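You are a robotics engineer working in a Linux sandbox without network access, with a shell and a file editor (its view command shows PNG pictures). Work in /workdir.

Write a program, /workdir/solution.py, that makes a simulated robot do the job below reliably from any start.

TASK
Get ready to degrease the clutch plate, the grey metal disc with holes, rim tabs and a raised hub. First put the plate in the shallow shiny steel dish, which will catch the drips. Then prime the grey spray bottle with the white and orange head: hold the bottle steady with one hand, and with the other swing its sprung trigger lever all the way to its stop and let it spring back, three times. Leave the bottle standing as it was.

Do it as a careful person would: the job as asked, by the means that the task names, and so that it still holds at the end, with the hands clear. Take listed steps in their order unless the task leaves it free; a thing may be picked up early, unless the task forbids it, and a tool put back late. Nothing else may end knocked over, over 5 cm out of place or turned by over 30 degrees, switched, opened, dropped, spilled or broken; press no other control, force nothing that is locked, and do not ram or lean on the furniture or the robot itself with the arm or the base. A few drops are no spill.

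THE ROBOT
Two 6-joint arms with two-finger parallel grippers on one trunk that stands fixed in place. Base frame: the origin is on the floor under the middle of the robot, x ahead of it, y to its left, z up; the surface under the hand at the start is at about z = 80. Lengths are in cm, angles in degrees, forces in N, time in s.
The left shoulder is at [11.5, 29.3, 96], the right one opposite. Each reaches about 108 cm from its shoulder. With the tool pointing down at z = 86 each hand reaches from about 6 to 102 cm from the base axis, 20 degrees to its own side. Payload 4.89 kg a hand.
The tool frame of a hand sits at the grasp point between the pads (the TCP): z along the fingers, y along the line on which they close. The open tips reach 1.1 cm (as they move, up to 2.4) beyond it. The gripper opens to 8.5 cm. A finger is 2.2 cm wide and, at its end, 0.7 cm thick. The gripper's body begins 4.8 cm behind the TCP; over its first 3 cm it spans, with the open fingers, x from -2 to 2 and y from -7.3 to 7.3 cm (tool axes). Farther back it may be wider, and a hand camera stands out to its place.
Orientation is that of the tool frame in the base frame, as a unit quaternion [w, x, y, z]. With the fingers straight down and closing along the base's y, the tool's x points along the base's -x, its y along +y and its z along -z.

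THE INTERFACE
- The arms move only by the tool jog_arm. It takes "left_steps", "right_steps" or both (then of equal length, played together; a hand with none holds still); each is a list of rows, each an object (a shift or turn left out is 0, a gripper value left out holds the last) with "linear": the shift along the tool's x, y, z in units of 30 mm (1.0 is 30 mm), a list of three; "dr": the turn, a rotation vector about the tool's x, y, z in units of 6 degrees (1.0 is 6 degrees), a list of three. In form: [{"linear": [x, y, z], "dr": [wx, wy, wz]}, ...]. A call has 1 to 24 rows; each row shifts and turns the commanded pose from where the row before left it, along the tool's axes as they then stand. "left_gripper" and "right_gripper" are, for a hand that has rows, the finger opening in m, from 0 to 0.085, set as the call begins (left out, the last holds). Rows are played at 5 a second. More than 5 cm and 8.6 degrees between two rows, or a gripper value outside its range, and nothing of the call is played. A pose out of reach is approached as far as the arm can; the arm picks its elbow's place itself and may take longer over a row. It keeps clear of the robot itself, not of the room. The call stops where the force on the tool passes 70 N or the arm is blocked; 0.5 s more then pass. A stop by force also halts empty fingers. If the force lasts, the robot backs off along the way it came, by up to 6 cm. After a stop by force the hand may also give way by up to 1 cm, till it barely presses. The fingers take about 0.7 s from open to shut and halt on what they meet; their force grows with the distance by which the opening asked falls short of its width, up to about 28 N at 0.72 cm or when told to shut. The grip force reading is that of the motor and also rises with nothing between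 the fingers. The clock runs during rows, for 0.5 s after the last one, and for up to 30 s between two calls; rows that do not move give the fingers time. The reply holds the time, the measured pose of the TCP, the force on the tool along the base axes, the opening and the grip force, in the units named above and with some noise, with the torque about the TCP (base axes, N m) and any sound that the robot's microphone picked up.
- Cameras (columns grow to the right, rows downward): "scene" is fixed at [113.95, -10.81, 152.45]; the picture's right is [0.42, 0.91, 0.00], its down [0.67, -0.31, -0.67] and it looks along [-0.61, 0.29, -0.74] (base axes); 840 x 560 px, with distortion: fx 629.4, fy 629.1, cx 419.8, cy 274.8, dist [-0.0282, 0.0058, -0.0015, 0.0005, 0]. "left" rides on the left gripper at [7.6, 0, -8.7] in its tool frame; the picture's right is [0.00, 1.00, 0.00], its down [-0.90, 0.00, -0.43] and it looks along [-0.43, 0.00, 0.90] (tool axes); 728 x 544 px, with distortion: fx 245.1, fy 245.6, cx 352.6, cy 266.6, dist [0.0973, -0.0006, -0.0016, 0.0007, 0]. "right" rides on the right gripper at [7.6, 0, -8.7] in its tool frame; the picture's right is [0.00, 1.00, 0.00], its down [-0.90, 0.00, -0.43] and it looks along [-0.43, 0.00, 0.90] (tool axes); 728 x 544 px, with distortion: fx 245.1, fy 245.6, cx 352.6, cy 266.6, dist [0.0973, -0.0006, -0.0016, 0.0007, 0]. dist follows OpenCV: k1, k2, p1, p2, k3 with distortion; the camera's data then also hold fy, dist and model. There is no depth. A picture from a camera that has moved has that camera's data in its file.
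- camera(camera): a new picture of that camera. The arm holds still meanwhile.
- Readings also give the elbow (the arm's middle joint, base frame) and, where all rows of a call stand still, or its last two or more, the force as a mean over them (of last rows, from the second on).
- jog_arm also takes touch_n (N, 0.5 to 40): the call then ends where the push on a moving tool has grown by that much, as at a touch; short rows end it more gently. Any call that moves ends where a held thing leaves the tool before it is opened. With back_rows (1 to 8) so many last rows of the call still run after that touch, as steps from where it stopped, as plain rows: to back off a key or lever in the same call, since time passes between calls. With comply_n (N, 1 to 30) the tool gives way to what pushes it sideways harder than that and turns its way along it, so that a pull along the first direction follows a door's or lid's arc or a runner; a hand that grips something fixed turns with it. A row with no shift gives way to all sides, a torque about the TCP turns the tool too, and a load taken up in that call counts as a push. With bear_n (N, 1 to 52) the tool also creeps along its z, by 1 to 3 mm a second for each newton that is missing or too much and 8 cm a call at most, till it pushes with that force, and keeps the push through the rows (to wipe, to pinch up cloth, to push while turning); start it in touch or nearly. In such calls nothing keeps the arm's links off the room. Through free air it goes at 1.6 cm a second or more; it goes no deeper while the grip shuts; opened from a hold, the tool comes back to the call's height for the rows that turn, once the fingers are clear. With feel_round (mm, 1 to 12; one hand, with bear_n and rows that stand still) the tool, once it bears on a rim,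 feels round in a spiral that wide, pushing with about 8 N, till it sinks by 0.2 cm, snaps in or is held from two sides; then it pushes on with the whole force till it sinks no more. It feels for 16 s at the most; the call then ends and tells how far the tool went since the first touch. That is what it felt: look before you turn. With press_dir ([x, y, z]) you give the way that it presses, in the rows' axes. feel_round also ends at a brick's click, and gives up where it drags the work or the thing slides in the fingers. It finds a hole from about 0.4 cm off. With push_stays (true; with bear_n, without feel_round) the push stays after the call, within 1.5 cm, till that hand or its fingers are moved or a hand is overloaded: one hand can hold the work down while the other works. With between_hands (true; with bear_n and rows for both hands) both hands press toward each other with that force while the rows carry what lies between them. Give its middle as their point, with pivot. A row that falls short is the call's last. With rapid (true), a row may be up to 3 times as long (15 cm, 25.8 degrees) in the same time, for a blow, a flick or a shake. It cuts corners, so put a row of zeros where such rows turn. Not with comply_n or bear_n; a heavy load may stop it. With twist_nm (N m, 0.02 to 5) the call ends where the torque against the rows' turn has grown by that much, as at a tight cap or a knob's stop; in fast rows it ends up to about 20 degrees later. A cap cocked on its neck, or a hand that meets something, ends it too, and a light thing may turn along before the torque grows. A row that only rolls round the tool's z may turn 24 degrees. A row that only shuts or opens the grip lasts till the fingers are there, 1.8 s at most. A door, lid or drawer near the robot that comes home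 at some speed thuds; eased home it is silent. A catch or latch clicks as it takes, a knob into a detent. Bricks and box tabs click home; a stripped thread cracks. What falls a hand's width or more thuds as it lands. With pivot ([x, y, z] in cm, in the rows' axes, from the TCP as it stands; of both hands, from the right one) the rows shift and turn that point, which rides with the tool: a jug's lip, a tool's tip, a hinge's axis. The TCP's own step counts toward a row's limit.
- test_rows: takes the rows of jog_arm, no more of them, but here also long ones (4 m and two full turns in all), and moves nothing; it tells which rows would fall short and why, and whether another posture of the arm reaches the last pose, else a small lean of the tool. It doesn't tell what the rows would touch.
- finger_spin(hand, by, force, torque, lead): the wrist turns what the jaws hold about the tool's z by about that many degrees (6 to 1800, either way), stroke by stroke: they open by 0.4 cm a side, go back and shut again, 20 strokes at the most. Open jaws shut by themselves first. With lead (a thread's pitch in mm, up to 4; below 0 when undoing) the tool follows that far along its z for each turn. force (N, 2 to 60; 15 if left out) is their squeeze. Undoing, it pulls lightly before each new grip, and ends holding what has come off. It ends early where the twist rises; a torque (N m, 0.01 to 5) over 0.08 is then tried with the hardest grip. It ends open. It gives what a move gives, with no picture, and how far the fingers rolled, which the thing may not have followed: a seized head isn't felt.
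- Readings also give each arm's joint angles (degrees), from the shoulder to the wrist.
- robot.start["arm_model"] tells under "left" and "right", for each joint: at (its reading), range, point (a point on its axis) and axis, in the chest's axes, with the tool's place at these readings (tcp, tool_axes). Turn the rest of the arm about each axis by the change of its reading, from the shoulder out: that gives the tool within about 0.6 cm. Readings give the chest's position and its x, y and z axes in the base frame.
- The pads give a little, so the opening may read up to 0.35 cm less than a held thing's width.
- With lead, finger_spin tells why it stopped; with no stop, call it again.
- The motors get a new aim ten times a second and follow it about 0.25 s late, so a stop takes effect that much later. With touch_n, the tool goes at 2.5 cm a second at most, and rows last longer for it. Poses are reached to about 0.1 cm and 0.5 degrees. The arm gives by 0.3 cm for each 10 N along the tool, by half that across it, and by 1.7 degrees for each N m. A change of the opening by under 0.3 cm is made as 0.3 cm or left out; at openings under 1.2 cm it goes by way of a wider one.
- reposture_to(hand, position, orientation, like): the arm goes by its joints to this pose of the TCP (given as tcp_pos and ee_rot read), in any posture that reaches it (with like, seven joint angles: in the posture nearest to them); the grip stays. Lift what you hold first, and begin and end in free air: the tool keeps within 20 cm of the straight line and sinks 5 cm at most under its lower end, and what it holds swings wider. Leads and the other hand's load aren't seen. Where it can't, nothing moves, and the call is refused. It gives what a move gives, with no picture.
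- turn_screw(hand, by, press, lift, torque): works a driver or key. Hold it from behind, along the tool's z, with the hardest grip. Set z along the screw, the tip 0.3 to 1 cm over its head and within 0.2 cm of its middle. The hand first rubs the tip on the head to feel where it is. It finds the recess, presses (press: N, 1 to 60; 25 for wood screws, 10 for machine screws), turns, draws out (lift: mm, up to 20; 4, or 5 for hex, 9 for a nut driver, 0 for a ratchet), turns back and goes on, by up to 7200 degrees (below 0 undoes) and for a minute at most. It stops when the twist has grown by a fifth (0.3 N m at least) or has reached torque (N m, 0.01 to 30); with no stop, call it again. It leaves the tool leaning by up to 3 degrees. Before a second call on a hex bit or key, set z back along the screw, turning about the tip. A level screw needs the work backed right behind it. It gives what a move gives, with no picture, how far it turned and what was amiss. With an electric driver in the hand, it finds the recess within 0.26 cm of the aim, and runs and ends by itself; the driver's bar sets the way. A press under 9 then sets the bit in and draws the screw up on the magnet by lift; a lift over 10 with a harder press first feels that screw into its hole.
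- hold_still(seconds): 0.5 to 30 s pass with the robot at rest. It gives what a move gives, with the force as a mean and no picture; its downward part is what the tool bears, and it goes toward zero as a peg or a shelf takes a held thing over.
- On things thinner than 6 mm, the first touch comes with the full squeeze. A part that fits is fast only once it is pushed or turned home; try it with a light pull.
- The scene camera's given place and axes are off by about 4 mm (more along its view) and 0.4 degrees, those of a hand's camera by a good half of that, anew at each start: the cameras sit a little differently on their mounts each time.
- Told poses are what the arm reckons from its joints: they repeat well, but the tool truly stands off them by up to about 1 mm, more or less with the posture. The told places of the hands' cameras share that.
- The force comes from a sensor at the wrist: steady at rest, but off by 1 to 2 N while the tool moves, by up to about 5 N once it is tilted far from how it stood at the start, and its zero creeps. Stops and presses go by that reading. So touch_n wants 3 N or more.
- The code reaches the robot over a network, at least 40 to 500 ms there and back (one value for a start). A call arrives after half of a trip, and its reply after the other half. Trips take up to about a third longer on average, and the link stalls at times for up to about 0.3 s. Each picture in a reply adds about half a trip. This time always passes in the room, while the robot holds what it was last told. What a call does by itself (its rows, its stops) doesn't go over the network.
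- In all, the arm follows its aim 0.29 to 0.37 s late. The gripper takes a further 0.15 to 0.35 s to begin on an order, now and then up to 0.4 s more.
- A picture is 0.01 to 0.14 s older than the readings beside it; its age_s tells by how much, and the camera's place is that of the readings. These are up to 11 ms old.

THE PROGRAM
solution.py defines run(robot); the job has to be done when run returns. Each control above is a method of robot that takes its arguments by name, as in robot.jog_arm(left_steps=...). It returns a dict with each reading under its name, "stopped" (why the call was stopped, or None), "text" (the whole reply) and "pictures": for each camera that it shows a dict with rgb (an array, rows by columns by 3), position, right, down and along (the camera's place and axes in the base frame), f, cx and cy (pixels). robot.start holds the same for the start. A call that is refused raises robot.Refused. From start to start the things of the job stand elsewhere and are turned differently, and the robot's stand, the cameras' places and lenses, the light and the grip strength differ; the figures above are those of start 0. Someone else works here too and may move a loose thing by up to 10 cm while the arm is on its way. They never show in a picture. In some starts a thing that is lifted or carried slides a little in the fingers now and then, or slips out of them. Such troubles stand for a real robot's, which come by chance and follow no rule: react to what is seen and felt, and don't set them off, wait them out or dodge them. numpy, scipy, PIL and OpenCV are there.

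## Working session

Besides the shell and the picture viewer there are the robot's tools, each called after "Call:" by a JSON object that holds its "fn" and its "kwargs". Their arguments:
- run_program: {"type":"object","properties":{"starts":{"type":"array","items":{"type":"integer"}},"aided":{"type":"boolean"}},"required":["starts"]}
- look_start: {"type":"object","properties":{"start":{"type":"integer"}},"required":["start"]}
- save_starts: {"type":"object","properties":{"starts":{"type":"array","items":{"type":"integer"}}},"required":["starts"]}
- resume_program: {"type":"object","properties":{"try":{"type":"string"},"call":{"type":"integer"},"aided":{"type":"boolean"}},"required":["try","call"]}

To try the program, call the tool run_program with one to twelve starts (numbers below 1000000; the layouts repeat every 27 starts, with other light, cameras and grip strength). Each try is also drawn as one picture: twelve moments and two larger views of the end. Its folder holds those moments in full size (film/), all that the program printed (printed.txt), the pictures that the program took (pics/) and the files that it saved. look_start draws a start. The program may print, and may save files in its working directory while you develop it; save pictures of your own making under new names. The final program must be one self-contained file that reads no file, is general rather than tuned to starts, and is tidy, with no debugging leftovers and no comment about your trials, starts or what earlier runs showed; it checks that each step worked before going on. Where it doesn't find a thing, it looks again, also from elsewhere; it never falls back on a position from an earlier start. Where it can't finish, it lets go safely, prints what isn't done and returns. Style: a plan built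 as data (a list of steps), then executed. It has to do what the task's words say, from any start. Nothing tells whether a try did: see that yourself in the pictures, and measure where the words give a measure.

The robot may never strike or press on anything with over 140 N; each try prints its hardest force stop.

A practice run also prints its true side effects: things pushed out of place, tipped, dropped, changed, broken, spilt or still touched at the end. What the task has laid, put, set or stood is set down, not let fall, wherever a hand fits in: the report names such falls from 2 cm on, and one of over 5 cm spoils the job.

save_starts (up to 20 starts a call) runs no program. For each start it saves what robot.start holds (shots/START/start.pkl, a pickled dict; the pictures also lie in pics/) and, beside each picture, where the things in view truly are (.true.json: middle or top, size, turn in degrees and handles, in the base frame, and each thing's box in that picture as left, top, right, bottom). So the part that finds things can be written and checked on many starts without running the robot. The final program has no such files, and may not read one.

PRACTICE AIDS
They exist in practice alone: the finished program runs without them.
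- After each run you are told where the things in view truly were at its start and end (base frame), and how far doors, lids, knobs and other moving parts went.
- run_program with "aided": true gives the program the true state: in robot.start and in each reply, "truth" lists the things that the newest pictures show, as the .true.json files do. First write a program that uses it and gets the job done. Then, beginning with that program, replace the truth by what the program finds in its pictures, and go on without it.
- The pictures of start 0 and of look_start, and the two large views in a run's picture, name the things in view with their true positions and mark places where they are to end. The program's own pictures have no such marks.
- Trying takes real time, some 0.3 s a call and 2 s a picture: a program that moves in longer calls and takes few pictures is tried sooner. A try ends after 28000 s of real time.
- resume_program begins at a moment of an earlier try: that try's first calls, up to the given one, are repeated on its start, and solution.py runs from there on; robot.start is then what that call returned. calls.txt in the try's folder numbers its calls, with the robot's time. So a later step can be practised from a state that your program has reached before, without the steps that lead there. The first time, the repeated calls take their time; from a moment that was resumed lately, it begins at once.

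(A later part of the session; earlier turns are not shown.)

```bash
cd /workdir/dev && cat p2_arm.py p3_grips.py
```

```text
# ---------------------------------------------------------------- arm model
# The sizes are those of the left arm; the right one is its mirror image.

MIRROR = np.diag([1.0, -1.0, 1.0])
SHOULDER = np.array([6.0, 42.0, 96.0])
UPPER_ARM, FOREARM, WRIST_OFFSET, WRIST_LINK, TOOL_LENGTH = 42.5, 39.2, 13.4, 10.0, 24.2
TOOL_AT_ZERO = np.column_stack([-X, -Z, -Y])
USABLE_JOINTS = np.array([[-165, 165], [-88, 108], [12, 158], [-60, 267], [12, 164], [-172, 172]])
ARM_GAP = 5.5
POST, POST_RADIUS = np.array([-5.0, 0.0]), 3.0
GRIPPER_BALLS = np.array([[0, 0, -7, 3.0], [7.8, 0, -9.8, 2.6], [-4.2, 0, -10, 2.3],
                          [0, 4.8, -6, 2.3], [0, -4.8, -6, 2.3]])
FINGER_BALLS = np.array([[0, 3.8, -1, 2.0], [0, -3.8, -1, 2.0], [0, 0, 0.5, 2.0]])
BOTTLE_BALLS = np.array([[0, 0, 3, 4.6], [0, 0, 8, 4.4], [0, 0, 13, 3.0],
                         [-1.5, 0, 20, 3.0], [3, 0, 20.5, 3.0], [3, 0, 17, 2.4]])

Arm = namedtuple("Arm", "joints tool upper fore wrist gripper fingers")


def sided(hand, pose):
    return pose if hand == "left" else Pose(MIRROR @ pose.pos, MIRROR @ pose.rot @ MIRROR)


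def other(hand):
    return HANDS[1 - HANDS.index(hand)]


def placed(balls, pose):
    return np.column_stack([pose.at(balls[:, :3]), balls[:, 3]])


def gap(first, second):
    """The least clearance between two sets of balls (x, y, z, radius)."""
    apart = np.linalg.norm(first[:, None, :3] - second[None, :, :3], axis=2)
    return (apart - first[:, None, 3] - second[None, :, 3]).min()


def lowest(balls):
    return (balls[:, 2] - balls[:, 3]).min()


def joints_for(hand, pose):
    """The six joint angles that reach the pose with elbow and wrist as at the start, or None."""
    pos, rot = sided(hand, pose)
    wrist = pos - TOOL_LENGTH * rot[:, 2] - SHOULDER
    if np.hypot(*wrist[:2]) <= WRIST_OFFSET:
        return None
    out = np.sqrt(wrist[:2] @ wrist[:2] - WRIST_OFFSET ** 2)
    swing = bearing(wrist) + bearing((out, WRIST_OFFSET))
    rot = turn(Z, -swing) @ rot
    bend = np.degrees(np.arccos(np.clip(-rot[1, 2], -1, 1)))
    pitch = bearing((-rot[2, 2], -rot[0, 2]))
    out, up = np.array([out, wrist[2]]) - WRIST_LINK * heading(-pitch)[:2]
    cosine = (out ** 2 + up ** 2 - UPPER_ARM ** 2 - FOREARM ** 2) / (2 * UPPER_ARM * FOREARM)
    if abs(cosine) > 1:
        return None
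    elbow = np.degrees(np.arccos(cosine))
    lift = bearing((up, out)) - bearing(UPPER_ARM * X + FOREARM * heading(elbow))
    rest = (turn(Y, pitch) @ turn(X, bend)).T @ rot @ TOOL_AT_ZERO.T
    return np.array([-swing, lift, elbow, lift + elbow - pitch, bend, bearing(rest[0, [0, 2]])])


def arm_at(hand, joints):
    """The arm at these joint angles, its parts as sets of balls."""
    def rods(*parts):
        balls = np.vstack([np.column_stack([np.linspace(a, b, n), np.full(n, r)]) for a, b, r, n in parts])
        return balls if hand == "left" else balls * [1, -1, 1, 1]

    base = turn(Z, -joints[0])
    side = base[:, 1]
    elbow = SHOULDER + UPPER_ARM * (base @ turn(Y, joints[1]))[:, 2]
    first = elbow + FOREARM * (base @ turn(Y, joints[1] + joints[2]))[:, 2]
    pitched = base @ turn(Y, joints[1] + joints[2] - joints[3])
    second = first - WRIST_OFFSET * side
    third = second + WRIST_LINK * pitched[:, 0]
    rot = pitched @ turn(X, joints[4]) @ turn(Y, joints[5]) @ TOOL_AT_ZERO
    tool = sided(hand, Pose(third + TOOL_LENGTH * rot[:, 2], rot))
    return Arm(joints, tool,
               rods((SHOULDER - 14 * Z, SHOULDER, 7.0, 3), (SHOULDER, SHOULDER - 15 * side, 6.5, 4),
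                    (SHOULDER - 13.8 * side, elbow - 13.8 * side, 5.5, 10), (elbow - 15 * side, elbow, 6.2, 4)),
               rods((elbow - 0.7 * side, first - 0.7 * side, 4.5, 11)),
               rods((first + 2 * side, second, 4.5, 5), (second - 2 * pitched[:, 0], third, 4.5, 4)),
               np.vstack([rods((third - 2 * rot[:, 2], third + 13.7 * rot[:, 2], 4.5, 5)),
                          placed(GRIPPER_BALLS, tool)]),
               placed(FINGER_BALLS, tool))


def body(arm):
    return np.vstack([arm.upper, arm.fore, arm.wrist, arm.gripper])


def usable(arm):
    """Whether the arm is off its limits and clear of itself, the post and the bench's clutter."""
    balls = body(arm)
    low = balls[balls[:, 2] - balls[:, 3] < BENCH_Z + 35]
    return bool(np.all((arm.joints > USABLE_JOINTS[:, 0]) & (arm.joints < USABLE_JOINTS[:, 1]))
                and min(lowest(arm.wrist), lowest(arm.gripper)) > BENCH_Z + 5
                and (np.linalg.norm(balls[:, :2] - POST, axis=1) - balls[:, 3]).min() > POST_RADIUS + 3
                and not np.any((low[:, 0] + low[:, 3] > 93) & (low[:, 1] < -15))
                and gap(np.vstack([arm.wrist, arm.gripper, arm.fingers]), arm.upper) > 2
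                and gap(np.vstack([arm.gripper, arm.fingers]), arm.fore) > 1)


def reach(hand, poses):
    """The arm at each of the poses, or None if one is not usable or the wrist would have to flip."""
    arms = []
    for pose in poses:
        joints = joints_for(hand, pose)
        if joints is None or (arms and np.abs(joints - arms[-1].joints).max() > 90):
            return None
        arms.append(arm_at(hand, joints))
        if not usable(arms[-1]):
            return None
    return arms


def strain(arms):
    """A cost for coming near a straight elbow, a straight wrist or a joint's limit."""
    joints = np.array([arm.joints for arm in arms])
    room = np.minimum(joints - USABLE_JOINTS[:, 0], USABLE_JOINTS[:, 1] - joints).min(0)
    return float((np.maximum([16, 16, 22, 16, 20, 16] - room, 0) ** 2).sum() / 12)


def line(start, goal, step=4.0, step_turn=7.0):
    """The poses after start on the straight way to goal."""
    twist = turn_between(start.rot, goal.rot)
    count = max(np.linalg.norm(goal.pos - start.pos) / step, np.linalg.norm(twist) / step_turn, 1)
    count = int(np.ceil(count - 1e-6))
    return [Pose(start.pos + (goal.pos - start.pos) * part, start.rot @ turn(twist, part))
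            for part in np.arange(1, count + 1) / count]


def sweep(hand, start, goal):
    """The poses after start on the way by the joints to goal, or None."""
    ends = [joints_for(hand, pose) for pose in (start, goal)]
    if any(end is None for end in ends):
        return None
    marks = [arm_at(hand, joints).tool for joints in np.linspace(*ends, 21)]
    rows = max(max(np.linalg.norm(b.pos - a.pos) / 4.0, np.linalg.norm(turn_between(a.rot, b.rot)) / 7.0)
               for a, b in zip(marks, marks[1:]))
    return [arm_at(hand, joints).tool for joints in np.linspace(*ends, int(20 * rows) + 2)[1:]]


def routes(hand, start, goal, other_arm, bottle):
    """Ways, as legs of poses (up, across, down), that keep clear of the other arm and the bottle.

    With no place given for the bottle, the hand crosses above its height.
    """
    def raised(pose, height):
        return pose.shifted(max(height - pose.pos[2], 0) * Z)

    def room(arm):
        moving = np.vstack([arm.fore, arm.wrist, arm.gripper, arm.fingers])
        off_bottle = lowest(moving) - BENCH_Z - 23 if bottle is None else gap(moving, placed(BOTTLE_BALLS, bottle))
        off_arm = gap(np.vstack([arm.upper, moving]), np.vstack([body(other_arm), other_arm.fingers]))
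        return np.array([off_bottle - 2, off_arm - ARM_GAP, lowest(arm.fingers) - BENCH_Z - 4])

    for vias, height in product(([], [lookout(hand, 0)], [lookout(hand, 1)]), BENCH_Z + np.array([29, 34, 26, 18, 42, 0])):
        stops = [raised(start, height), *vias, raised(goal, height)]
        legs = [line(start, stops[0]), *(sweep(hand, a, b) for a, b in zip(stops, stops[1:])), line(stops[-1], goal)]
        arms = all(legs) and reach(hand, [start] + [pose for leg in legs for pose in leg])
        if arms:
            rooms, rise = np.array([room(arm) for arm in arms]), len(legs[0])
            if np.all(rooms[:rise] > np.minimum(rooms[0] - 0.5, 0)) and np.all(rooms[rise:] > 0):
                yield legs


LOOKOUTS = [((48, 36, 122), -55, 50), ((66, 28, 120), -75, 60), ((40, 20, 118), -40, 45), ((72, 24, 118), -115, 55)]


def lookout(hand, number):
    """A pose high over the hand's own side from which its camera overlooks the bench."""
    place, azimuth, dip = LOOKOUTS[number]
    return sided(hand, Pose(np.array(place, float), aimed(azimuth, dip)))


# ---------------------------------------------------------------- driving the robot

class Rig:
    """The robot with its newest readings."""

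    def __init__(self, robot):
        self.robot = robot
        self.readings = dict(robot.start)
        self.camera_offset = dict.fromkeys(CAMERAS, 0.0)

    def call(self, control, **arguments):
        try:
            reply = getattr(self.robot, control)(**arguments)
        except self.robot.Refused as refusal:
            raise Setback(f"{control} was refused: {refusal}") from refusal
        self.readings.update(reply)
        return reply

    def pose(self, hand):
        w, x, y, z = self.readings[f"{hand}_ee_rot"]
        return Pose(np.array(self.readings[f"{hand}_tcp_pos"], float), Rotation.from_quat([x, y, z, w]).as_matrix())

    def arm(self, hand):
        return arm_at(hand, np.delete(self.readings[f"{hand}_joint angles"], 2))

    def width(self, hand):
        return self.readings[f"{hand}_gripper_width"]

    def force(self, hand):
        """The force on the hand, as a mean at rest."""
        return np.array(self.call("hold_still", seconds=0.5)[f"{hand}_ft_force"], float)

    def look(self, camera):
        view = View(self.call("camera", camera=camera)["pictures"][camera], fixed=camera == "scene")
        view.camera = view.camera.backed(self.camera_offset[camera])
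        return view

    def rows(self, hand, poses):
        return [{"linear": (a.local(b.pos) / 3).tolist(), "dr": (turn_between(a.rot, b.rot) / 6).tolist()}
                for a, b in zip([self.pose(hand), *poses], poses)]

    def follow(self, hand, poses, **options):
        """Play the poses as rows; gives the reason if the robot stopped on the way."""
        rows = self.rows(hand, poses)
        for first in range(0, len(rows), 24):
            stopped = self.call("jog_arm", **{f"{hand}_steps": rows[first:first + 24]}, **options)["stopped"]
            if stopped:
                return stopped
        return None

    def slide(self, hand, goal, step=3.0, **options):
        return self.follow(hand, line(self.pose(hand), goal, step), **options)

    def nudge(self, hand, by, step=1.0, **options):
        return self.slide(hand, self.pose(hand).shifted(by), step, **options)

    def is_at(self, hand, goal, within=0.15):
        now = self.pose(hand)
        return np.linalg.norm(now.pos - goal.pos) < within and np.linalg.norm(turn_between(now.rot, goal.rot)) < 8 * within

    def arrive(self, hand, goal, step=3.0, **options):
        """Go straight to goal, or raise a setback."""
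        for _ in range(3):
            if self.is_at(hand, goal):
                return
            stopped = self.slide(hand, goal, step, **options)
            if stopped:
                raise Setback(f"the {hand} hand was {stopped}")
        if not self.is_at(hand, goal, 0.5):
            raise Setback(f"the {hand} hand falls short of its aim")

    def can_follow(self, hand, legs):
        """Whether the robot itself finds the legs in reach and clear of its own parts."""
        stride = int(np.ceil(sum(map(len, legs)) / (24 - len(legs))))
        marks = [pose for leg in legs for pose in leg[::-stride][::-1]]
        return "fall short" not in self.call("test_rows", **{f"{hand}_steps": self.rows(hand, marks)})["text"]

    def way(self, hand, goal, bottle):
        """Legs to the goal: above the bottle's height if that can be done, else round the bottle."""
        for known in (None, bottle):
            for legs in routes(hand, self.pose(hand), goal, self.arm(other(hand)), known):
                if self.can_follow(hand, legs):
                    return legs
        raise Setback(f"there is no free way for the {hand} hand")

    def travel(self, hand, legs):
        for leg in legs:
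            if not self.is_at(hand, leg[-1]):
                stopped = self.follow(hand, leg)
                if stopped:
                    raise Setback(f"the {hand} hand was {stopped}")
                if not self.is_at(hand, leg[-1], 1.0):
                    self.arrive(hand, leg[-1])

    def set_fingers(self, hand, opening):
        """Open or shut the fingers and wait for them; gives the width they came to."""
        self.call("jog_arm", **{f"{hand}_steps": [{"linear": [0, 0, 0]}] * 5, f"{hand}_gripper": opening / 100})
        return self.width(hand)


# ---------------------------------------------------------------- choosing grips

STANDOFF = 9.0
CARRY_HEIGHT, CROSSING_HEIGHT = 4.8, 5.8
TRIGGER_FACE = np.array([4.6, 0.0, 16.4])
TRIGGER_TRAVEL = 1.5

Grip = namedtuple("Grip", "hand tool opening widths", defaults=(0.0, None))


def tool_on(point, rot, contact):
    """The tool's pose with these axes that brings a point of the tool to the given point."""
    return Pose(np.asarray(point, float) - rot @ contact, rot)


def bottle_room(arms, bottle):
    return min(gap(np.vstack([body(arm), arm.fingers]), placed(BOTTLE_BALLS, bottle)) for arm in arms)


def staleness(grip, tried):
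    """A cost for taking a grip again that was tried before."""
    return 12 * sum(old.hand == grip.hand and np.allclose(old.tool.rot, grip.tool.rot) for old in tried)


def choose_plate_grip(plate, dish, bottle, tried):
    """In the plate's frame, the most upright grip on the hub that also reaches the dish, clear of the bottle."""
    options = []
    for hand, dip, azimuth in product(HANDS, (90, 80, 100, 70, 110, 60, 50), range(0, 360, 15)):
        lean = abs(dip - 90)
        tool = tool_on((1.7 + 0.5 * np.sin(np.radians(lean))) * Z, aimed(azimuth, dip), 1.5 * Z)
        taken, lifted, over, seated = (compose(frame, tool) for frame in (
            unspun(plate), level(plate.pos, CROSSING_HEIGHT), level(dish.pos, CROSSING_HEIGHT), level(dish.pos, SEAT_HEIGHT)))
        arms = reach(hand, [taken.backed(STANDOFF), taken, lifted, *line(lifted, over, 8), seated, seated.backed(STANDOFF)])
        if arms and bottle_room(arms, bottle) > 1.5:
            cost = lean + strain(arms) + 3 * max(12 - bottle_room(arms, bottle), 0) + abs(arms[0].joints[5]) / 30
            grip = Grip(hand, tool, 7.0, (2.2, 3.6))
            options.append((cost + staleness(grip, tried), grip))
    if not options:
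        raise Setback("no hand reaches both the plate and the dish")
    return min(options, key=lambda option: option[0])[1]


def righting_arc(bottle):
    """The poses of a lying bottle as it is tipped up over its foot's edge, to hang just off the bench."""
    side = np.sign(bottle.rot[2, 1])
    edge = np.array([0.0, -2.6 * side, 0.0])
    rots = [(part, bottle.rot @ turn(X, -side * tilt(bottle) * part)) for part in np.linspace(0, 1, 25)]
    return [tool_on(bottle.at(edge) + 0.8 * part * Z, rot, edge) for part, rot in rots]


def choose_righting_grip(bottle, tried):
    """In the frame of a lying bottle, a grip on its shoulder from the upper side that reaches through the arc."""
    options = []
    for hand, dip, roll in product(HANDS, (25, 15, 35), (0, 180)):
        axes = aimed(-90 * np.sign(bottle.rot[2, 1]), dip) @ turn(Z, roll)
        grip = Grip(hand, tool_on(13.4 * Z, axes, 1.3 * Z), 7.0, (2.6, 5.2))
        tools = [compose(frame, grip.tool) for frame in righting_arc(bottle)]
        arms = reach(hand, [tools[0].backed(STANDOFF), *tools, tools[-1].backed(STANDOFF)])
        if arms:
            options.append((strain(arms) + abs(dip - 25) / 2 + roll / 10 + staleness(grip, tried), grip))
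    if not options:
        raise Setback("no hand can stand the bottle up")
    return min(options, key=lambda option: option[0])[1]


def holding_grips(hand):
    """(cost, grip) in the bottle's frame: round the neck from behind, else on the head's flanks."""
    for azimuth in range(-50, 51, 10):
        yield azimuth ** 2 / 45, Grip(hand, tool_on(14.4 * Z, aimed(azimuth, 18), 0.8 * Z), 7.0, (2.5, 4.0))
    for dip, roll in product((90, 70, 50, 35), (180, 0)):
        tool = tool_on([-0.8, 0, 20.9], aimed(0, dip) @ turn(Z, roll), 1.2 * Z)
        yield 50 + (90 - dip) / 10, Grip(hand, tool, 7.0, (2.0, 2.8))


def pressing_grips(hand):
    """(cost, grip) in the bottle's frame: the shut fingertips' upper edge on the trigger's face."""
    for azimuth, dip in product(range(-50, 51, 10), (25, 15, 35)):
        edge = np.array([1.1, -0.45 * np.clip(azimuth / 30, -1, 1), 2.4])
        yield azimuth ** 2 / 35 + abs(dip - 25) / 4, Grip(hand, tool_on(TRIGGER_FACE, aimed(180 + azimuth, dip), edge))


def choose_priming_grips(bottle, tried):
    """The best (holding grip, pressing grip) in the bottle's frame for which both arms have a way."""
    def reachable(grips, push):
        for cost, grip in grips:
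            tool = compose(bottle, grip.tool)
            arms = reach(grip.hand, [tool.backed(STANDOFF), tool.backed(STANDOFF / 2), tool.shifted(-push * bottle.rot[:, 0])])
            if arms:
                yield cost + strain(arms) + staleness(grip, tried), grip, arms

    pairs = [(hold[0] + press[0], hold[1:], press[1:]) for hand in HANDS
             for hold, press in product(reachable(holding_grips(hand), 0), reachable(pressing_grips(other(hand)), 2))]
    for _, (hold, hold_arms), (press, press_arms) in sorted(pairs, key=lambda pair: pair[0]):
        parked = reach(hold.hand, [lookout(hold.hand, 0)])[0]
        if (min(gap(body(a), body(b)) for a, b in product(hold_arms, press_arms)) > ARM_GAP
                and any(routes(press.hand, lookout(press.hand, 0), press_arms[0].tool, parked, bottle))
                and any(routes(hold.hand, parked.tool, hold_arms[0].tool, press_arms[0], bottle))):
            return hold, press
    raise Setback("the two hands cannot both reach the bottle")
```

```bash
cd /workdir/dev && cat p4_job.py dbg.py
```

```text
# ---------------------------------------------------------------- what the job knows

GUARD = 8.0
TOUCH, BEARING_DOWN, AT_STOP = 2.5, 4.0, 14.0
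STROKES = 3
MAX_SETBACKS = 10


class Job:
    """Where the things are, what the hands are at, and how far the work has come."""

    def __init__(self, robot):
        self.rig = Rig(robot)
        self.plate = self.dish = self.bottle = None
        self.carry = self.pickup = None
        self.hold = self.press = self.trigger_rest = self.unloaded = None
        self.reached_in = {}
        self.tried = []
        self.seated = False
        self.strokes = 0


def surest(views, search):
    """The pose that search finds in the view that places it best, or None."""
    findings = [(view, *search(view)) for view in views]
    findings = [(view.doubt(pose.pos) / score, pose) for view, score, pose in findings if score > SURE]
    return min(findings, key=lambda found: found[0], default=(0.0, None))[1]


def rest_height(plate, dish):
    return SEAT_HEIGHT if flat_distance(plate.pos, dish.pos) < 4 else 0.0


def find_things(views):
    """The poses of plate, dish and bottle, each None if no view shows it."""
    dish = surest(views, lambda view: DISH.find(view, [level(WORK_CENTRE)], WORK_EXTENT))
    plate = surest(views, lambda view: PLATE.find(view, [level(WORK_CENTRE, 1.0)], WORK_EXTENT))
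    if not dish:
        place, extent = (plate.pos, 13) if plate else (WORK_CENTRE, WORK_EXTENT)
        dish = surest(views, lambda view: RIM.find(view, [level(place)], extent))
    if dish and plate:
        plane = level(plate.pos, rest_height(plate, dish))
        plate = surest(views, lambda view: PLATE.find(view, [plane], 3)) or plate
    elif dish:
        plate = surest(views, lambda view: fit_plate(view, leaning_planes(dish.pos), 13))
    quality, bottle = find_bottle(views, [STANDING, *LYING])
    return plate, dish, bottle if quality > SURE else None


def sight_plate(job, hand, wanted=CLEAR):
    """Look at the plate from close by and correct its pose; gives the view."""
    view, near = job.rig.look(hand), job.plate
    found = PLATE.fit(view, near, range(6))
    for planes in ([unspun(near).backed(by) for by in (-0.7, 0, 0.7)],
                   [level(near.pos), level(near.pos, SEAT_HEIGHT), *leaning_planes(near.pos)]):
        found = best_of([found, fit_plate(view, planes, 3.5)])
        if found[0] > wanted:
            break
    if found[0] < HALF_HIDDEN:
        raise Setback("the plate is not where it was")
    job.plate = found[1]
    return view


def sight_bottle(job, cameras=CAMERAS):
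    """Look at the bottle again and correct its pose."""
    views = [job.rig.look(camera) for camera in cameras]
    found = polish_bottle(views, job.bottle)
    if not found or found[0] < SURE or flat_distance(found[1].pos, job.bottle.pos) > 2.0:
        quality, bottle = find_bottle(views, [STANDING, *LYING])
        job.bottle = bottle if quality > SURE else job.bottle
        raise Setback("the bottle is not where it was")
    job.bottle = found[1]


def reach_in(job, grip, frame, distance):
    """Bring the hand slowly to this distance short of its grip on a thing."""
    job.reached_in[grip.hand] = (grip.opening, STANDOFF - distance)
    job.rig.arrive(grip.hand, compose(frame, grip.tool).backed(distance), step=0.6, touch_n=GUARD)


def holds(job, grip):
    return grip.widths[0] < job.rig.width(grip.hand) < grip.widths[1]


def close_on(job, grip, thing):
    job.rig.set_fingers(grip.hand, 0.0)
    if not holds(job, grip):
        raise Setback(f"the fingers have missed the {thing}")


# ---------------------------------------------------------------- steps: hands and eyes

def let_go(job):
    """Put back what is carried, open the hands and draw them back the way they came."""
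    rig = job.rig
    if job.carry and holds(job, job.carry):
        with suppress(Setback):
            move_plate(job, job.plate.pos, CROSSING_HEIGHT)
            move_plate(job, job.pickup, CROSSING_HEIGHT)
        touch_down(job)
    job.carry = None
    while job.reached_in:
        hand, (opening, depth) = job.reached_in.popitem()
        if rig.width(hand) < opening - 0.5:
            rig.set_fingers(hand, opening)
        rig.slide(hand, rig.pose(hand).backed(depth), step=0.8, touch_n=2 * GUARD)


def park(job, number=0):
    """Take both hands up to a lookout, the one first that has a free way; tells whether both got there."""
    rig = job.rig
    waiting = [hand for hand in HANDS if not rig.is_at(hand, lookout(hand, number), 3.0)]
    for hand in waiting + waiting[:1]:
        if hand in waiting:
            with suppress(Setback):
                rig.travel(hand, rig.way(hand, lookout(hand, number), job.bottle))
                waiting.remove(hand)
    return not waiting


def free_hands(job):
    let_go(job)
    if not park(job):
        raise Setback("a hand has no free way up")


def survey(job):
    """Find the three things, from other lookouts too if need be."""
    found = (None, None, None)
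    for number in range(len(LOOKOUTS)):
        park(job, number)
        found = [new or old for new, old in zip(find_things([job.rig.look(camera) for camera in CAMERAS]), found)]
        if all(found):
            job.plate, job.dish, job.bottle = found
            job.seated = job.seated and rest_height(job.plate, job.dish) > 0
            park(job)
            return
    missing = [name for name, pose in zip(("plate", "dish", "bottle"), found) if not pose]
    raise Setback(f"no camera shows the {' or the '.join(missing)}")


# ---------------------------------------------------------------- steps: the plate

def true_up_camera(job, hand, view):
    """A plate that lies flat has a known height, which tells how far the camera sits off along its view."""
    along = view.camera.rot[:, 2]
    offset = (job.plate.pos[2] - BENCH_Z - rest_height(job.plate, job.dish)) / along[2]
    if tilt(job.plate) < 3.5 and abs(offset) < 1.6:
        job.rig.camera_offset[hand] += offset
        job.plate = job.plate.shifted(-offset * along)


def grip_plate(job):
    rig = job.rig
    grip = choose_plate_grip(job.plate, job.dish, job.bottle, job.tried)
    job.tried.append(grip)
    rig.set_fingers(grip.hand, grip.opening)
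    rig.travel(grip.hand, rig.way(grip.hand, compose(unspun(job.plate), grip.tool).backed(STANDOFF), job.bottle))
    true_up_camera(job, grip.hand, sight_plate(job, grip.hand))
    for distance in (4.0, 0.0):
        aim = unspun(job.plate) if tilt(job.plate) > 3.5 else Pose(job.plate.pos, np.eye(3))
        reach_in(job, grip, aim, distance)
        sight_plate(job, grip.hand, SURE)
    if np.linalg.norm(job.plate.pos - aim.pos) > 0.7:
        raise Setback("the hub is not between the fingers")
    close_on(job, grip, "hub")
    job.carry, job.pickup = grip, job.plate.pos
    note_hold(job)


def note_hold(job):
    """See how the plate sits in the fingers; gives the view."""
    hand = job.carry.hand
    view = sight_plate(job, hand, HALF_HIDDEN)
    job.carry = job.carry._replace(tool=relative(unspun(job.plate), job.rig.pose(hand)))
    return view


def move_plate(job, place, height):
    """Bring the held plate, level, to this height over the place."""
    rig, hand = job.rig, job.carry.hand
    held = relative(rig.pose(hand), job.plate)
    goal = compose(level(place, height), job.carry.tool)
    arms = reach(hand, line(rig.pose(hand), goal))
    if not arms or bottle_room(arms, job.bottle) < 0.5:
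        raise Setback("the plate cannot be carried there with this grip")
    try:
        rig.arrive(hand, goal, step=0.6, touch_n=GUARD)
    finally:
        job.plate = compose(rig.pose(hand), held)
    if not holds(job, job.carry):
        raise Setback("the plate has slipped out")


def sight_dish(job):
    """Check the plate's hold and find the dish's rim again; tells whether the carrying hand's camera saw it."""
    rig, plane = job.rig, level(job.dish.pos)
    score, dish = RIM.find(note_hold(job), [plane], 12)
    if score < SURE:
        dish = surest([rig.look("scene"), rig.look(other(job.carry.hand))], lambda view: RIM.find(view, [plane], 12))
    if not dish:
        raise Setback("the dish is not where it was")
    job.dish = dish
    return score > SURE


def carry_plate(job):
    """Lift the plate and bring it, a stretch at a time, up to the dish's side."""
    move_plate(job, job.pickup, CARRY_HEIGHT if flat_distance(job.pickup, job.dish.pos) > 15 else CROSSING_HEIGHT)
    sight_bottle(job, ("scene", other(job.carry.hand)))
    for _ in range(5):
        sight_dish(job)
        distance = flat_distance(job.plate.pos, job.dish.pos)
        if distance < 17:
            return
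        stretch = min(distance - 15.5, 12.0) / distance
        move_plate(job, job.plate.pos + (job.dish.pos - job.plate.pos) * stretch, CARRY_HEIGHT)


def centre_plate(job):
    """Cross the rim and bring the plate over the dish's middle by the hand's camera."""
    move_plate(job, job.plate.pos, CROSSING_HEIGHT)
    for _ in range(6):
        distance = flat_distance(job.plate.pos, job.dish.pos)
        stretch = 0.5 if distance > 10 else 1.0
        move_plate(job, job.plate.pos + (job.dish.pos - job.plate.pos) * stretch, CROSSING_HEIGHT)
        if sight_dish(job) and flat_distance(job.plate.pos, job.dish.pos) < 0.25 and tilt(job.plate) < 4:
            return
    if flat_distance(job.plate.pos, job.dish.pos) > 0.8:
        raise Setback("the plate does not come over the middle of the dish")


def touch_down(job):
    """Lower the held plate till it touches; gives the height of its foot above the bench."""
    rig, hand = job.rig, job.carry.hand
    held = relative(rig.pose(hand), job.plate)
    rig.nudge(hand, (BENCH_Z - 0.6 - job.plate.pos[2]) * Z, step=0.27, touch_n=4.0)
    job.plate = compose(rig.pose(hand), held)
    return job.plate.pos[2] - BENCH_Z


def seat_plate(job):
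    """Lower the plate, let go only once it is on the dish's floor, and see that it lies flat."""
    for _ in range(3):
        centre_plate(job)
        if abs(touch_down(job) - SEAT_HEIGHT) < 0.7:
            break
    else:
        raise Setback("the plate does not come down to the dish's floor")
    hand, job.carry = job.carry.hand, None
    let_go(job)
    score, dish = RIM.find(sight_plate(job, hand), [level(job.dish.pos)], 4)
    if score < HALF_HIDDEN or flat_distance(job.plate.pos, dish.pos) > 1.2 or tilt(job.plate) > 7:
        raise Setback("the plate does not lie flat in the dish")
    job.seated = True


# ---------------------------------------------------------------- steps: the bottle

def approach_bottle(job, grip):
    """Bring the hand to its standoff, with a look at the bottle before and after it comes down."""
    rig = job.rig
    job.tried.append(grip)
    rig.set_fingers(grip.hand, grip.opening)
    legs = rig.way(grip.hand, compose(job.bottle, grip.tool).backed(STANDOFF), job.bottle)
    for part in (legs[:-1], legs[-1:]):
        rig.travel(grip.hand, part)
        sight_bottle(job)


def put_fingers_round(job, grip):
    """Reach in by stages, looking after each, since a touch would already tip the bottle."""
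    for distance in (STANDOFF, 6.0, 3.0, 0.0):
        reach_in(job, grip, job.bottle, distance)
        sight_bottle(job)
    if np.linalg.norm(compose(job.bottle, grip.tool).pos - job.rig.pose(grip.hand).pos) > 1.0:
        raise Setback("the bottle is not between the fingers")


def stand_bottle(job):
    """Tip a bottle that lies on its side up onto its foot."""
    rig = job.rig
    grip = choose_righting_grip(job.bottle, job.tried)
    approach_bottle(job, grip)
    put_fingers_round(job, grip)
    close_on(job, grip, "bottle")
    arc, tool = righting_arc(job.bottle), relative(job.bottle, rig.pose(grip.hand))
    stopped = rig.follow(grip.hand, [compose(frame, tool) for frame in arc[1:]])
    if stopped or not holds(job, grip):
        raise Setback("the bottle did not follow the hand")
    if not rig.nudge(grip.hand, -2.4 * Z, step=0.15, touch_n=5.0):
        raise Setback("the bottle's foot has not met the bench")
    job.bottle = Pose(level(arc[-1].pos).pos, arc[-1].rot)
    let_go(job)
    sight_bottle(job)


def hold_bottle(job):
    """Take the bottle by its neck and bear down a little, so that its foot cannot slide."""
    rig = job.rig
    job.hold, job.press = choose_priming_grips(job.bottle, job.tried)
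    hand = job.hold.hand
    approach_bottle(job, job.press)
    approach_bottle(job, job.hold)
    put_fingers_round(job, job.hold)
    unloaded = rig.force(hand)[2]
    close_on(job, job.hold, "bottle")
    for _ in range(7):
        if rig.force(hand)[2] - unloaded > BEARING_DOWN:
            return
        rig.nudge(hand, -0.1 * Z)
    raise Setback("the bottle's foot does not bear on the bench")


def press_depth(job):
    """How far the pressing hand has gone past the place where the pictures put the trigger."""
    return (job.press.tool.pos - job.bottle.local(job.rig.pose(job.press.hand).pos))[0]


def hands_apart(job):
    """The distance between the hands along the nozzle, which leaves out how far the bottle gives."""
    return (job.rig.pose(job.press.hand).pos - job.rig.pose(job.hold.hand).pos) @ job.bottle.rot[:, 0]


def press_to(job, depth, step):
    stopped = job.rig.slide(job.press.hand, compose(job.bottle, job.press.tool.shifted(-depth * X)), step)
    if stopped:
        raise Setback(f"the pressing hand was {stopped}")


def press_till(job, force, first, last):
    """Advance in small steps from the first depth on till the push has this force; tells whether it came."""
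    for depth in np.arange(first, last, 0.2):
        press_to(job, depth, 0.4)
        if (job.rig.force(job.press.hand) - job.unloaded) @ job.bottle.rot[:, 0] > force:
            return True
    return False


def touch_trigger(job, first, last):
    job.unloaded = job.rig.force(job.press.hand)
    return press_till(job, TOUCH, first, last)


def feel_trigger(job):
    rig, hand = job.rig, job.press.hand
    reach_in(job, job.press, job.bottle, 5.0)
    sight_bottle(job, ("scene", hand))
    job.reached_in[hand] = (0.0, STANDOFF)
    rig.arrive(hand, compose(job.bottle, job.press.tool.shifted(1.4 * X)), step=0.6, touch_n=GUARD)
    if not touch_trigger(job, -0.8, 1.3):
        raise Setback("the fingertips do not find the trigger")


def work_trigger(job):
    """From a light touch, swing the lever to its stop, let it go, and feel that it is back."""
    if not holds(job, job.hold):
        raise Setback("the bottle is no longer held")
    rest, apart = press_depth(job), hands_apart(job)
    at_stop = press_till(job, AT_STOP, rest + TRIGGER_TRAVEL, rest + TRIGGER_TRAVEL + 1.5)
    travel = apart - hands_apart(job)
    press_to(job, rest - 1.2, 3.0)
    if not at_stop or travel > TRIGGER_TRAVEL + 0.9:
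        raise Setback("the fingertips have slid off the trigger")
    if travel < TRIGGER_TRAVEL - 0.3:
        raise Setback("the trigger was blocked short of its stop")
    job.strokes += 1
    if not touch_trigger(job, rest - 0.4, rest + 0.7):
        raise Setback("the trigger has not sprung back")


def check_end(job):
    survey(job)
    if not (is_seated(job) and bottle_stands(job)):
        raise Setback("the plate is not in the dish or the bottle does not stand")


# ---------------------------------------------------------------- the plan

Step = namedtuple("Step", "aim action is_done", defaults=(lambda job: False,))


def is_seated(job):
    return job.seated


def bottle_stands(job):
    return job.bottle is not None and tilt(job.bottle) < 10


def has_strokes(count):
    return lambda job: job.strokes >= count


PLAN = [
    Step("raise the hands", free_hands),
    Step("find the plate, the dish and the bottle", survey),
    Step("grip the plate by its hub", grip_plate, is_seated),
    Step("carry the plate to the dish", carry_plate, is_seated),
    Step("set the plate down in the dish", seat_plate, is_seated),
    Step("take the hand away from the dish", free_hands),
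    Step("stand the bottle up", stand_bottle, bottle_stands),
    Step("clear the way to the bottle", free_hands),
    Step("hold the bottle steady", hold_bottle, has_strokes(STROKES)),
    Step("feel for the trigger", feel_trigger, has_strokes(STROKES)),
    *(Step(f"work the trigger, stroke {n}", work_trigger, has_strokes(n)) for n in range(1, STROKES + 1)),
    Step("let go of the bottle", free_hands),
    Step("check that the plate lies in the dish and the bottle stands", check_end),
]


def run(robot):
    """Work through the plan; after a setback start over, leaving out what is done."""
    job = Job(robot)
    for _ in range(MAX_SETBACKS + 1):
        for number, step in enumerate(PLAN):
            try:
                if not step.is_done(job):
                    step.action(job)
            except Setback as setback:
                print(f"Could not {step.aim}: {setback}.")
                break
        else:
            print("Done: the plate lies in the dish, and the bottle is primed and stands.")
            return
    with suppress(Setback):
        free_hands(job)
    print("Not done: " + "; ".join(step.aim for step in PLAN[number:] if not step.is_done(job)) + ".")


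# ======== development logging (not part of the final program)
import pickle, sys, time, traceback
np.set_printoptions(precision=2, suppress=True, linewidth=200)
import builtins
_F = open('log.txt', 'w')
def print(*a, **k):
    text = ' '.join(map(str, a)); _F.write(text + '\n'); _F.flush()
    if text.startswith(('Could', 'Done', 'Not done', 'calls', 'Traceback', 'SUM')): builtins.print(text[:200] if not text.startswith('Trace') else text)
def _init(self, msg):
    Exception.__init__(self, msg); print('   setback:', msg[:200])
Setback.__init__ = _init
_T = {}
_N = [0]
_SHORT = {'clutch plate': 'P', 'bolt dish': 'D', 'degreaser spray': 'B', 'degreaser spray trigger': 'T'}
_JOB = [None]
def _truth(reply, tag):
    for t in reply.get('truth', []):
        k = _SHORT.get(t['name'])
        if not k: continue
        v = t.get('now') if k == 'T' else (tuple(t['centre']), t.get('yaw') if k == 'B' else 0, t.get('tilt'))
        old = _T.get(k); _T[k + 'full'] = t
        if k == 'T':
            if old is None or abs(v - old) > 0.5: print('      T %.1f' % v, tag); _T[k] = v
        elif old is None or np.linalg.norm(np.subtract(v[0], old[0])) > 0.25 or abs(v[1] - old[1]) > 1.5 or abs(v[2] - old[2]) > 1.5:
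            print('     ', k, v, tag); _T[k] = v
_call = Rig.call
def _logged(self, control, **a):
    r = _call(self, control, **a); _N[0] += 1
    who = sys._getframe(1); names = []
    while who and len(names) < 6: names.append(who.f_code.co_name); who = who.f_back
    tag = '#%d t%.0f %s L%s R%s' % (_N[0], self.readings['time_s'], '<'.join(n for n in names[:4] if not n.startswith(('_', '<'))), self.pose('left').pos.round(1), self.pose('right').pos.round(1))
    if r.get('stopped'): print('   STOP', r['stopped'][:110], tag)
    low = r.get('text', '').lower()
    for word in ('heard:',):
        if word in low: print('   SOUND', low[low.index(word):].split('\n')[0], tag); break
    _truth(r, tag)
    if VERBOSE and control == 'jog_arm': print('   JOG', tag, r['text'][:300].replace('\n', ' '), self.readings['left_joint angles'], self.readings['right_joint angles'])
    if control == 'camera' and 'truth' in r:
        _LOG.append((_N[0], a['camera'], names[1:4], {k: _T.get(k + 'full') for k in 'PDB'}))
    return r
Rig.call = _logged
_LOG = []
VERBOSE = False
def _berr(b):
    t = _T.get('Bfull')
    if not t or tilt(b) > 10: return ''
    true = Pose(np.array(t['centre'][:2] + [80]) - 0.95 * heading(t['yaw'] + 180), turn(Z, t['yaw'] + 180))
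    return 'err %s %.0f' % (true.local(b.pos)[:2], bearing(true.rot.T @ b.rot[:, 0]))
def _err(k, p):
    t = _T.get(k + 'full')
    return 'err %s' % (p.pos[:2] - t['centre'][:2]) if t else ''
def _wrap(name, after):
    f = globals()[name]
    def g(*a, **k):
        r = f(*a, **k); after(r, *a); return r
    g.__name__ = name; globals()[name] = g
_wrap('polish_bottle', lambda r, v, g: sys._getframe(2).f_code.co_name == 'sight_bottle' and print('   bottle', r and ('q%.2f' % r[0], len(v), str(r[1].pos), round(bearing(r[1].rot[:, 0])), _berr(r[1]))))
_wrap('sight_plate', lambda r, j, h, *w: print('   plate s%.2f' % PLATE.score(r, j.plate), j.plate.pos, 'tilt %.1f' % tilt(j.plate), _err('P', j.plate), 'w', j.rig.width(h)))
_wrap('find_things', lambda r, v: print('   found', [p and p.pos for p in r], r[0] and _err('P', r[0]), r[1] and _err('D', r[1]), r[2] and _berr(r[2])))
_wrap('touch_down', lambda r, j: print('   touch_down %.2f' % r))
_wrap('close_on', lambda r, j, g, t: print('   closed', t, j.rig.width(g.hand), j.rig.readings[g.hand + '_grasp_force']))
_rimfind = RIM.find
def _rf(view, planes, extent):
    r = _rimfind(view, planes, extent); print('   rim s%.2f' % r[0], r[1].pos, _err('D', r[1])); return r
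RIM.find = _rf
_force = Rig.force
def _f(self, hand):
    F = _force(self, hand); j = _JOB[0]
    if j.press and hand == j.press.hand and hasattr(j, 'unloaded') and j.unloaded is not None:
        print('   push depth %.2f F %s' % (press_depth(j), j.bottle.rot.T @ (F - j.unloaded)), 'hold', j.bottle.local(self.pose(j.hold.hand).pos), 'T', _T.get('Tfull', {}).get('now'))
    else: print('   force', hand, F)
    return F
Rig.force = _f
def _desc(g):
    z = g.tool.rot[:, 2]; return '%s az%+4.0f dip%3.0f' % (g.hand, bearing(z), np.degrees(np.arcsin(min(1, -z[2]))))
_wrap('choose_plate_grip', lambda r, *a: print('   grip', _desc(r)))
_wrap('choose_priming_grips', lambda r, *a: print('   grips', _desc(r[0]), _desc(r[1])))
_wrap('choose_righting_grip', lambda r, *a: print('   righting', _desc(r)))
_wrap('true_up_camera', lambda r, j, h, v: print('   cam offset', j.rig.camera_offset, _err('P', j.plate)))
_wrap('hands_apart', lambda r, j: _AP.append(r))
_AP = []
_wrap('press_till', lambda r, j, f, *a: f > 10 and _TM.append(_T.get('Tfull', {}).get('now')))
_TM = []
def _step(s):
    def act(job):
        _JOB[0] = job; print('==', s.aim, '#%d t%.0f' % (_N[0], job.rig.readings['time_s'])); s.action(job)
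    return s._replace(action=act)
PLAN = [_step(s) for s in PLAN]
_run = run
def run(robot):
    _truth(robot.start, 'start')
    try: _run(robot)
    except Exception: print(traceback.format_exc())
    print('SUM travel', [round(float(a - b), 2) for a, b in zip(_AP[::2], _AP[1::2])], 'angles', _TM, [_desc(g) for g in _JOB[0].tried])
    print('calls', _N[0], 'cpu %.0f' % time.process_time())
    if _LOG: pickle.dump(_LOG, open('log.pkl', 'wb'))
```

```bash
cd /workdir && ls runs runs/012* | head -60; cat dev/sheet.py dev/data.py dev/t_b.py; cat shots/19/pics/*scene*.true.json | head -80
```

```text
runs:
004_start0
005_start0
006_start0
007_start0
008_start0
009_start1
009_start2
009_start3
009_start4
009_start5
009_start6
010_start5
011_start5
012_start1
012_start19
012_start4
012_start5

runs/012_start1:
calls.txt
film
film.png
log.pkl
log.txt
pics
printed.txt
solution.py

runs/012_start19:
calls.txt
film
film.png
log.pkl
log.txt
pics
printed.txt
solution.py

runs/012_start4:
calls.txt
film
film.png
log.pkl
log.txt
pics
printed.txt
solution.py

runs/012_start5:
calls.txt
film
film.png
log.pkl
log.txt
pics
printed.txt
solution.py
import sys,glob
from PIL import Image, ImageDraw
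run='/workdir/runs/'+sys.argv[1]
fs=[glob.glob(f'{run}/pics/{int(n):03d}_*.png')[0] for n in sys.argv[2:]]
W,H=640,478; cols=2 if len(fs)<=4 else 3
if cols==3: W,H=520,389
im=Image.new('RGB',(W*cols,H*((len(fs)+cols-1)//cols)))
for i,f in enumerate(fs):
    a=Image.open(f).convert('RGB').resize((W,H)); ImageDraw.Draw(a).text((4,4),f.split('/')[-1],fill='yellow'); im.paste(a,(W*(i%cols),H*(i//cols)))
im.save('/workdir/pics/sheet.png')
import glob,json,pickle,os
import numpy as np
from PIL import Image
def load(run):
    d='/workdir/runs/'+run
    log=pickle.load(open(d+'/log.pkl','rb'))
    fs=sorted([f for f in glob.glob(d+'/pics/*.png') if not os.path.basename(f).startswith('000_')],key=lambda f:int(os.path.basename(f).split('_')[0]))
    for f,(n,cam,who,T) in zip(fs,log):
        assert f.endswith(cam+'.png'),(f,cam)
        yield f,n,cam,who,T
def picture(f):
    p=json.load(open(f[:-4]+'.json')); p['rgb']=np.asarray(Image.open(f).convert('RGB')); return p
import sys
exec(open('final.py').read()); from data import *
def true_bottle(t):
    if t['tilt']<20: return Pose(np.array(t['centre'][:2]+[80])-0.95*heading(t['yaw']+180),turn(Z,t['yaw']+180))
    rot=turn(Z,t['yaw']+180)@turn(X,95); p=np.array(t['centre'])-rot@[0.95,0,11.2]; p[2]=83.29
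    return Pose(p,rot)
if __name__=='__main__':
  for run in sys.argv[1:]:
    out=[]; seen=set()
    for f,n,cam,who,T in load(run):
        if 'sight_bottle' not in who and 'survey' not in who: continue
        v=View(picture(f),cam=='scene'); B=true_bottle(T['B'])
        if not v.shows(B.at(COLLAR)): q='out'
        else:
            e,x,px=match_head(v,B,1.5,10); q='%.2f'%(e/max(x,4))
        out.append('%s%s:%s'%(os.path.basename(f)[:3],cam[0],q))
    print(run,' '.join(out[:48]))
{"time_s": 0.0, "things": [{"name": "clutch plate", "centre": [68.0, -0.6, 81.7], "size": [12.3, 12.3, 3.4], "yaw": 115.0, "tilt": 0, "foot_top_z": [80.0, 83.4], "box": [370, 368, 474, 462]}, {"name": "bolt dish", "centre": [63.7, 24.8, 82.1], "size": [15.0, 14.6, 4.2], "yaw": 42.0, "tilt": 0, "foot_top_z": [80.0, 84.2], "box": [545, 271, 665, 373]}, {"name": "degreaser spray", "centre": [40.5, -5.9, 82.3], "size": [9.9, 5.2, 22.5], "yaw": -25.0, "tilt": 95, "foot_top_z": [78.6, 85.9], "box": [240, 214, 412, 289]}, {"name": "degreaser spray trigger", "centre": [40.6, 1.5, 81.7], "handles": [[39.8, 1.3, 81.8]], "moves": "turns", "axis": [0.06, 0.07, 1.0], "pivot": [42.0, 3.4, 81.5], "now": -0.0, "shut_open": [0.0, 20.0], "box": [362, 233, 394, 248]}, {"name": "charging cable", "centre": [58.4, 58.8, 81.9], "corners": [[71.4, 54.7, 85.2], [69.4, 73.3, 81.2], [42.0, 71.0, 80.3], [43.3, 51.5, 80.2]], "top_z": 85.3, "box": [695, 159, 849, 305]}, {"name": "taped parcel", "centre": [67.4, 59.4, 82.5], "size": [16.8, 20.6, 5.0], "yaw": -90.0, "tilt": 0, "foot_top_z": [80.0, 85.0], "box": [796, 215, 850, 354]}]}
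```

View /workdir/shots/19/pics/000_scene.png

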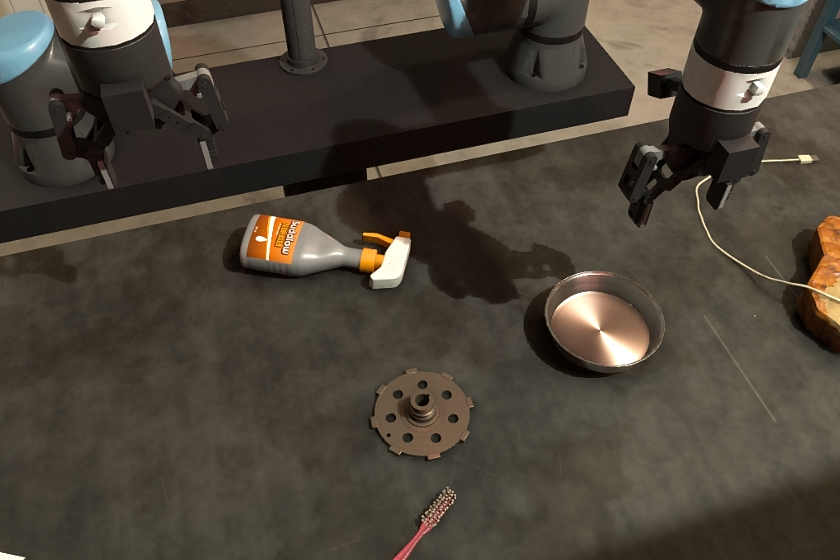

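```bash
cd /workdir && head -50 runs/012_start19/log.txt | cut -c1-200; ls runs/012_start19/pics | grep png | head -24; cd dev; python t_b.py 012_start19
```

```text
      P ((68.0, -0.6, 81.7), 0, 0) start
      D ((63.7, 24.8, 82.1), 0, 0) start
      B ((40.5, -5.9, 82.3), -25.0, 95) start
      T -0.0 start
== raise the hands #0 t0
== find the plate, the dish and the bottle #5 t11
   found [array([68.25, -0.52, 80.  ]), array([63.84, 23.94, 80.  ]), array([ 36.04, -16.61,  83.29])] err [0.25 0.08] err [ 0.14 -0.86] 
== grip the plate by its hub #8 t11
   grip left az+150 dip 90
   plate s0.87 [67.85 -0.37 80.12] tilt 0.5 err [-0.15  0.23] w 7.04
   cam offset {'scene': 0.0, 'left': np.float64(-0.1330253899428309), 'right': 0.0} err [-0.1  0.2]
   plate s0.85 [67.92 -0.42 79.99] tilt 0.5 err [-0.08  0.18] w 7.04
   plate s0.64 [67.93 -0.42 80.03] tilt 0.4 err [-0.07  0.18] w 7.04
   closed hub 3.07 38.8
   plate s0.55 [67.95 -0.38 80.01] tilt 0.7 err [-0.05  0.22] w 3.07
== carry the plate to the dish #19 t40
      P ((68.1, -0.6, 86.4), 0, 1) #20 t44 follow<slide<arrive<move_plate L[67.9 -0.5 88. ] R[ 48.1 -36.  122. ]
   bottle None
   setback: the bottle is not where it was
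Could not carry the plate to the dish: the bottle is not where it was.
== raise the hands #22 t44
      P ((68.1, -0.6, 87.5), 0, 1) #23 t47 follow<slide<arrive<move_plate L[67.9 -0.5 89.1] R[ 48.1 -36.  122. ]
   STOP stopped in row 24 (left hand): the force on the tool changed by as much as was asked; the commanded pose now l #24 t53 follow<slide<nudge<touch_down L[67.8 -0.5 83.3] R[ 48.1 -36.  122. ]
      P ((68.0, -0.6, 81.7), 0, 0) #24 t53 follow<slide<nudge<touch_down L[67.8 -0.5 83.3] R[ 48.1 -36.  122. ]
   touch_down -0.00
== find the plate, the dish and the bottle #30 t69
   found [array([68.32, -0.48, 80.  ]), array([63.71, 24.04, 80.  ]), array([ 36.02, -16.58,  83.29])] err [0.22 0.12] err [ 0.01 -0.76] 
== grip the plate by its hub #33 t69
   grip left az+165 dip 90
   plate s0.88 [67.93 -0.44 79.94] tilt 0.7 err [-0.17  0.16] w 7.04
   cam offset {'scene': 0.0, 'left': np.float64(-0.06732240224974557), 'right': 0.0} err [-0.2   0.17]
      P ((63.6, -3.9, 81.7), 0, 0) #39 t90 follow<slide<arrive<reach_in L[67.9 -0.4 87.2] R[ 48. -36. 122.]
   setback: the plate is not where it was
Could not grip the plate by its hub: the plate is not where it was.
== raise the hands #40 t90
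== find the plate, the dish and the bottle #45 t104
   found [array([63.89, -3.84, 80.  ]), array([63.67, 24.02, 80.  ]), array([ 36.32, -16.7 ,  83.29])] err [0.29 0.06] err [-0.03 -0.78] 
== grip the plate by its hub #48 t104
   grip left az+135 dip 90
   plate s0.83 [63.6  -3.57 80.12] tilt 0.9 err [-0.    0.33] w 7.04
   cam offset {'scene': 0.0, 'left': np.float64(-0.20316028323789076), 'right': 0.0} err [0.04 0.29]
   plate s0.78 [63.62 -3.64 79.93] tilt 0.7 err [0.02 0.26] w 7.04
   plate s0.62 [63.64 -3.69 79.97] tilt 0.6 err [0.04 0.21] w 7.04
      P ((63.8, -3.7, 81.7), 0, 0) #59 t135 set_fingers<close_on<g<grip_plate L[63.7 -3.6 83.1] R[ 48. -36. 122.]
   closed hub 3.07 39.2
   plate s0.54 [63.79 -3.49 80.  ] tilt 0.4 err [-0.01  0.21] w 3.07
== carry the plate to the dish #60 t135
      P ((63.6, -3.9, 86.4), 0, 0) #61 t139 follow<slide<arrive<move_plate L[63.5 -3.9 87.8] R[ 48.1 -36.  122. ]
   bottle None
   setback: the bottle is not where it was
000_left.png
000_right.png
000_scene.png
008_scene.png
009_left.png
010_right.png
017_left.png
020_left.png
022_left.png
025_left.png
027_scene.png
028_right.png
040_scene.png
041_left.png
042_right.png
049_left.png
052_left.png
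060_scene.png
061_left.png
062_right.png
070_left.png
073_left.png
075_left.png
078_left.png
012_start19 008s:0.76 009l:0.51 010r:-0.12 027s:0.20 028r:0.19 040s:0.76 041l:0.50 042r:-0.19 060s:0.76 061l:0.48 062r:-0.17 080s:-1.00 081r:0.01 093s:0.76 094l:0.50 095r:-0.15 112s:-1.00 113r:0.01 125s:0.76 126l:0.45 127r:-0.17 142s:-1.00 143r:0.01 152s:0.76 153l:0.45 154r:-0.19 169s:-1.00 170r:0.01 180s:0.76 181l:0.54 182r:-0.17 196s:-1.00 197r:0.02 206s:0.76 207l:0.48 208r:-0.16 223s:-1.00 224r:-0.01 235s:0.76 236l:0.44 237r:-0.23 252s:-1.00 253r:0.04 264s:0.76 265l:0.46 266r:-0.18 280s:-1.00 281r:-0.07
```

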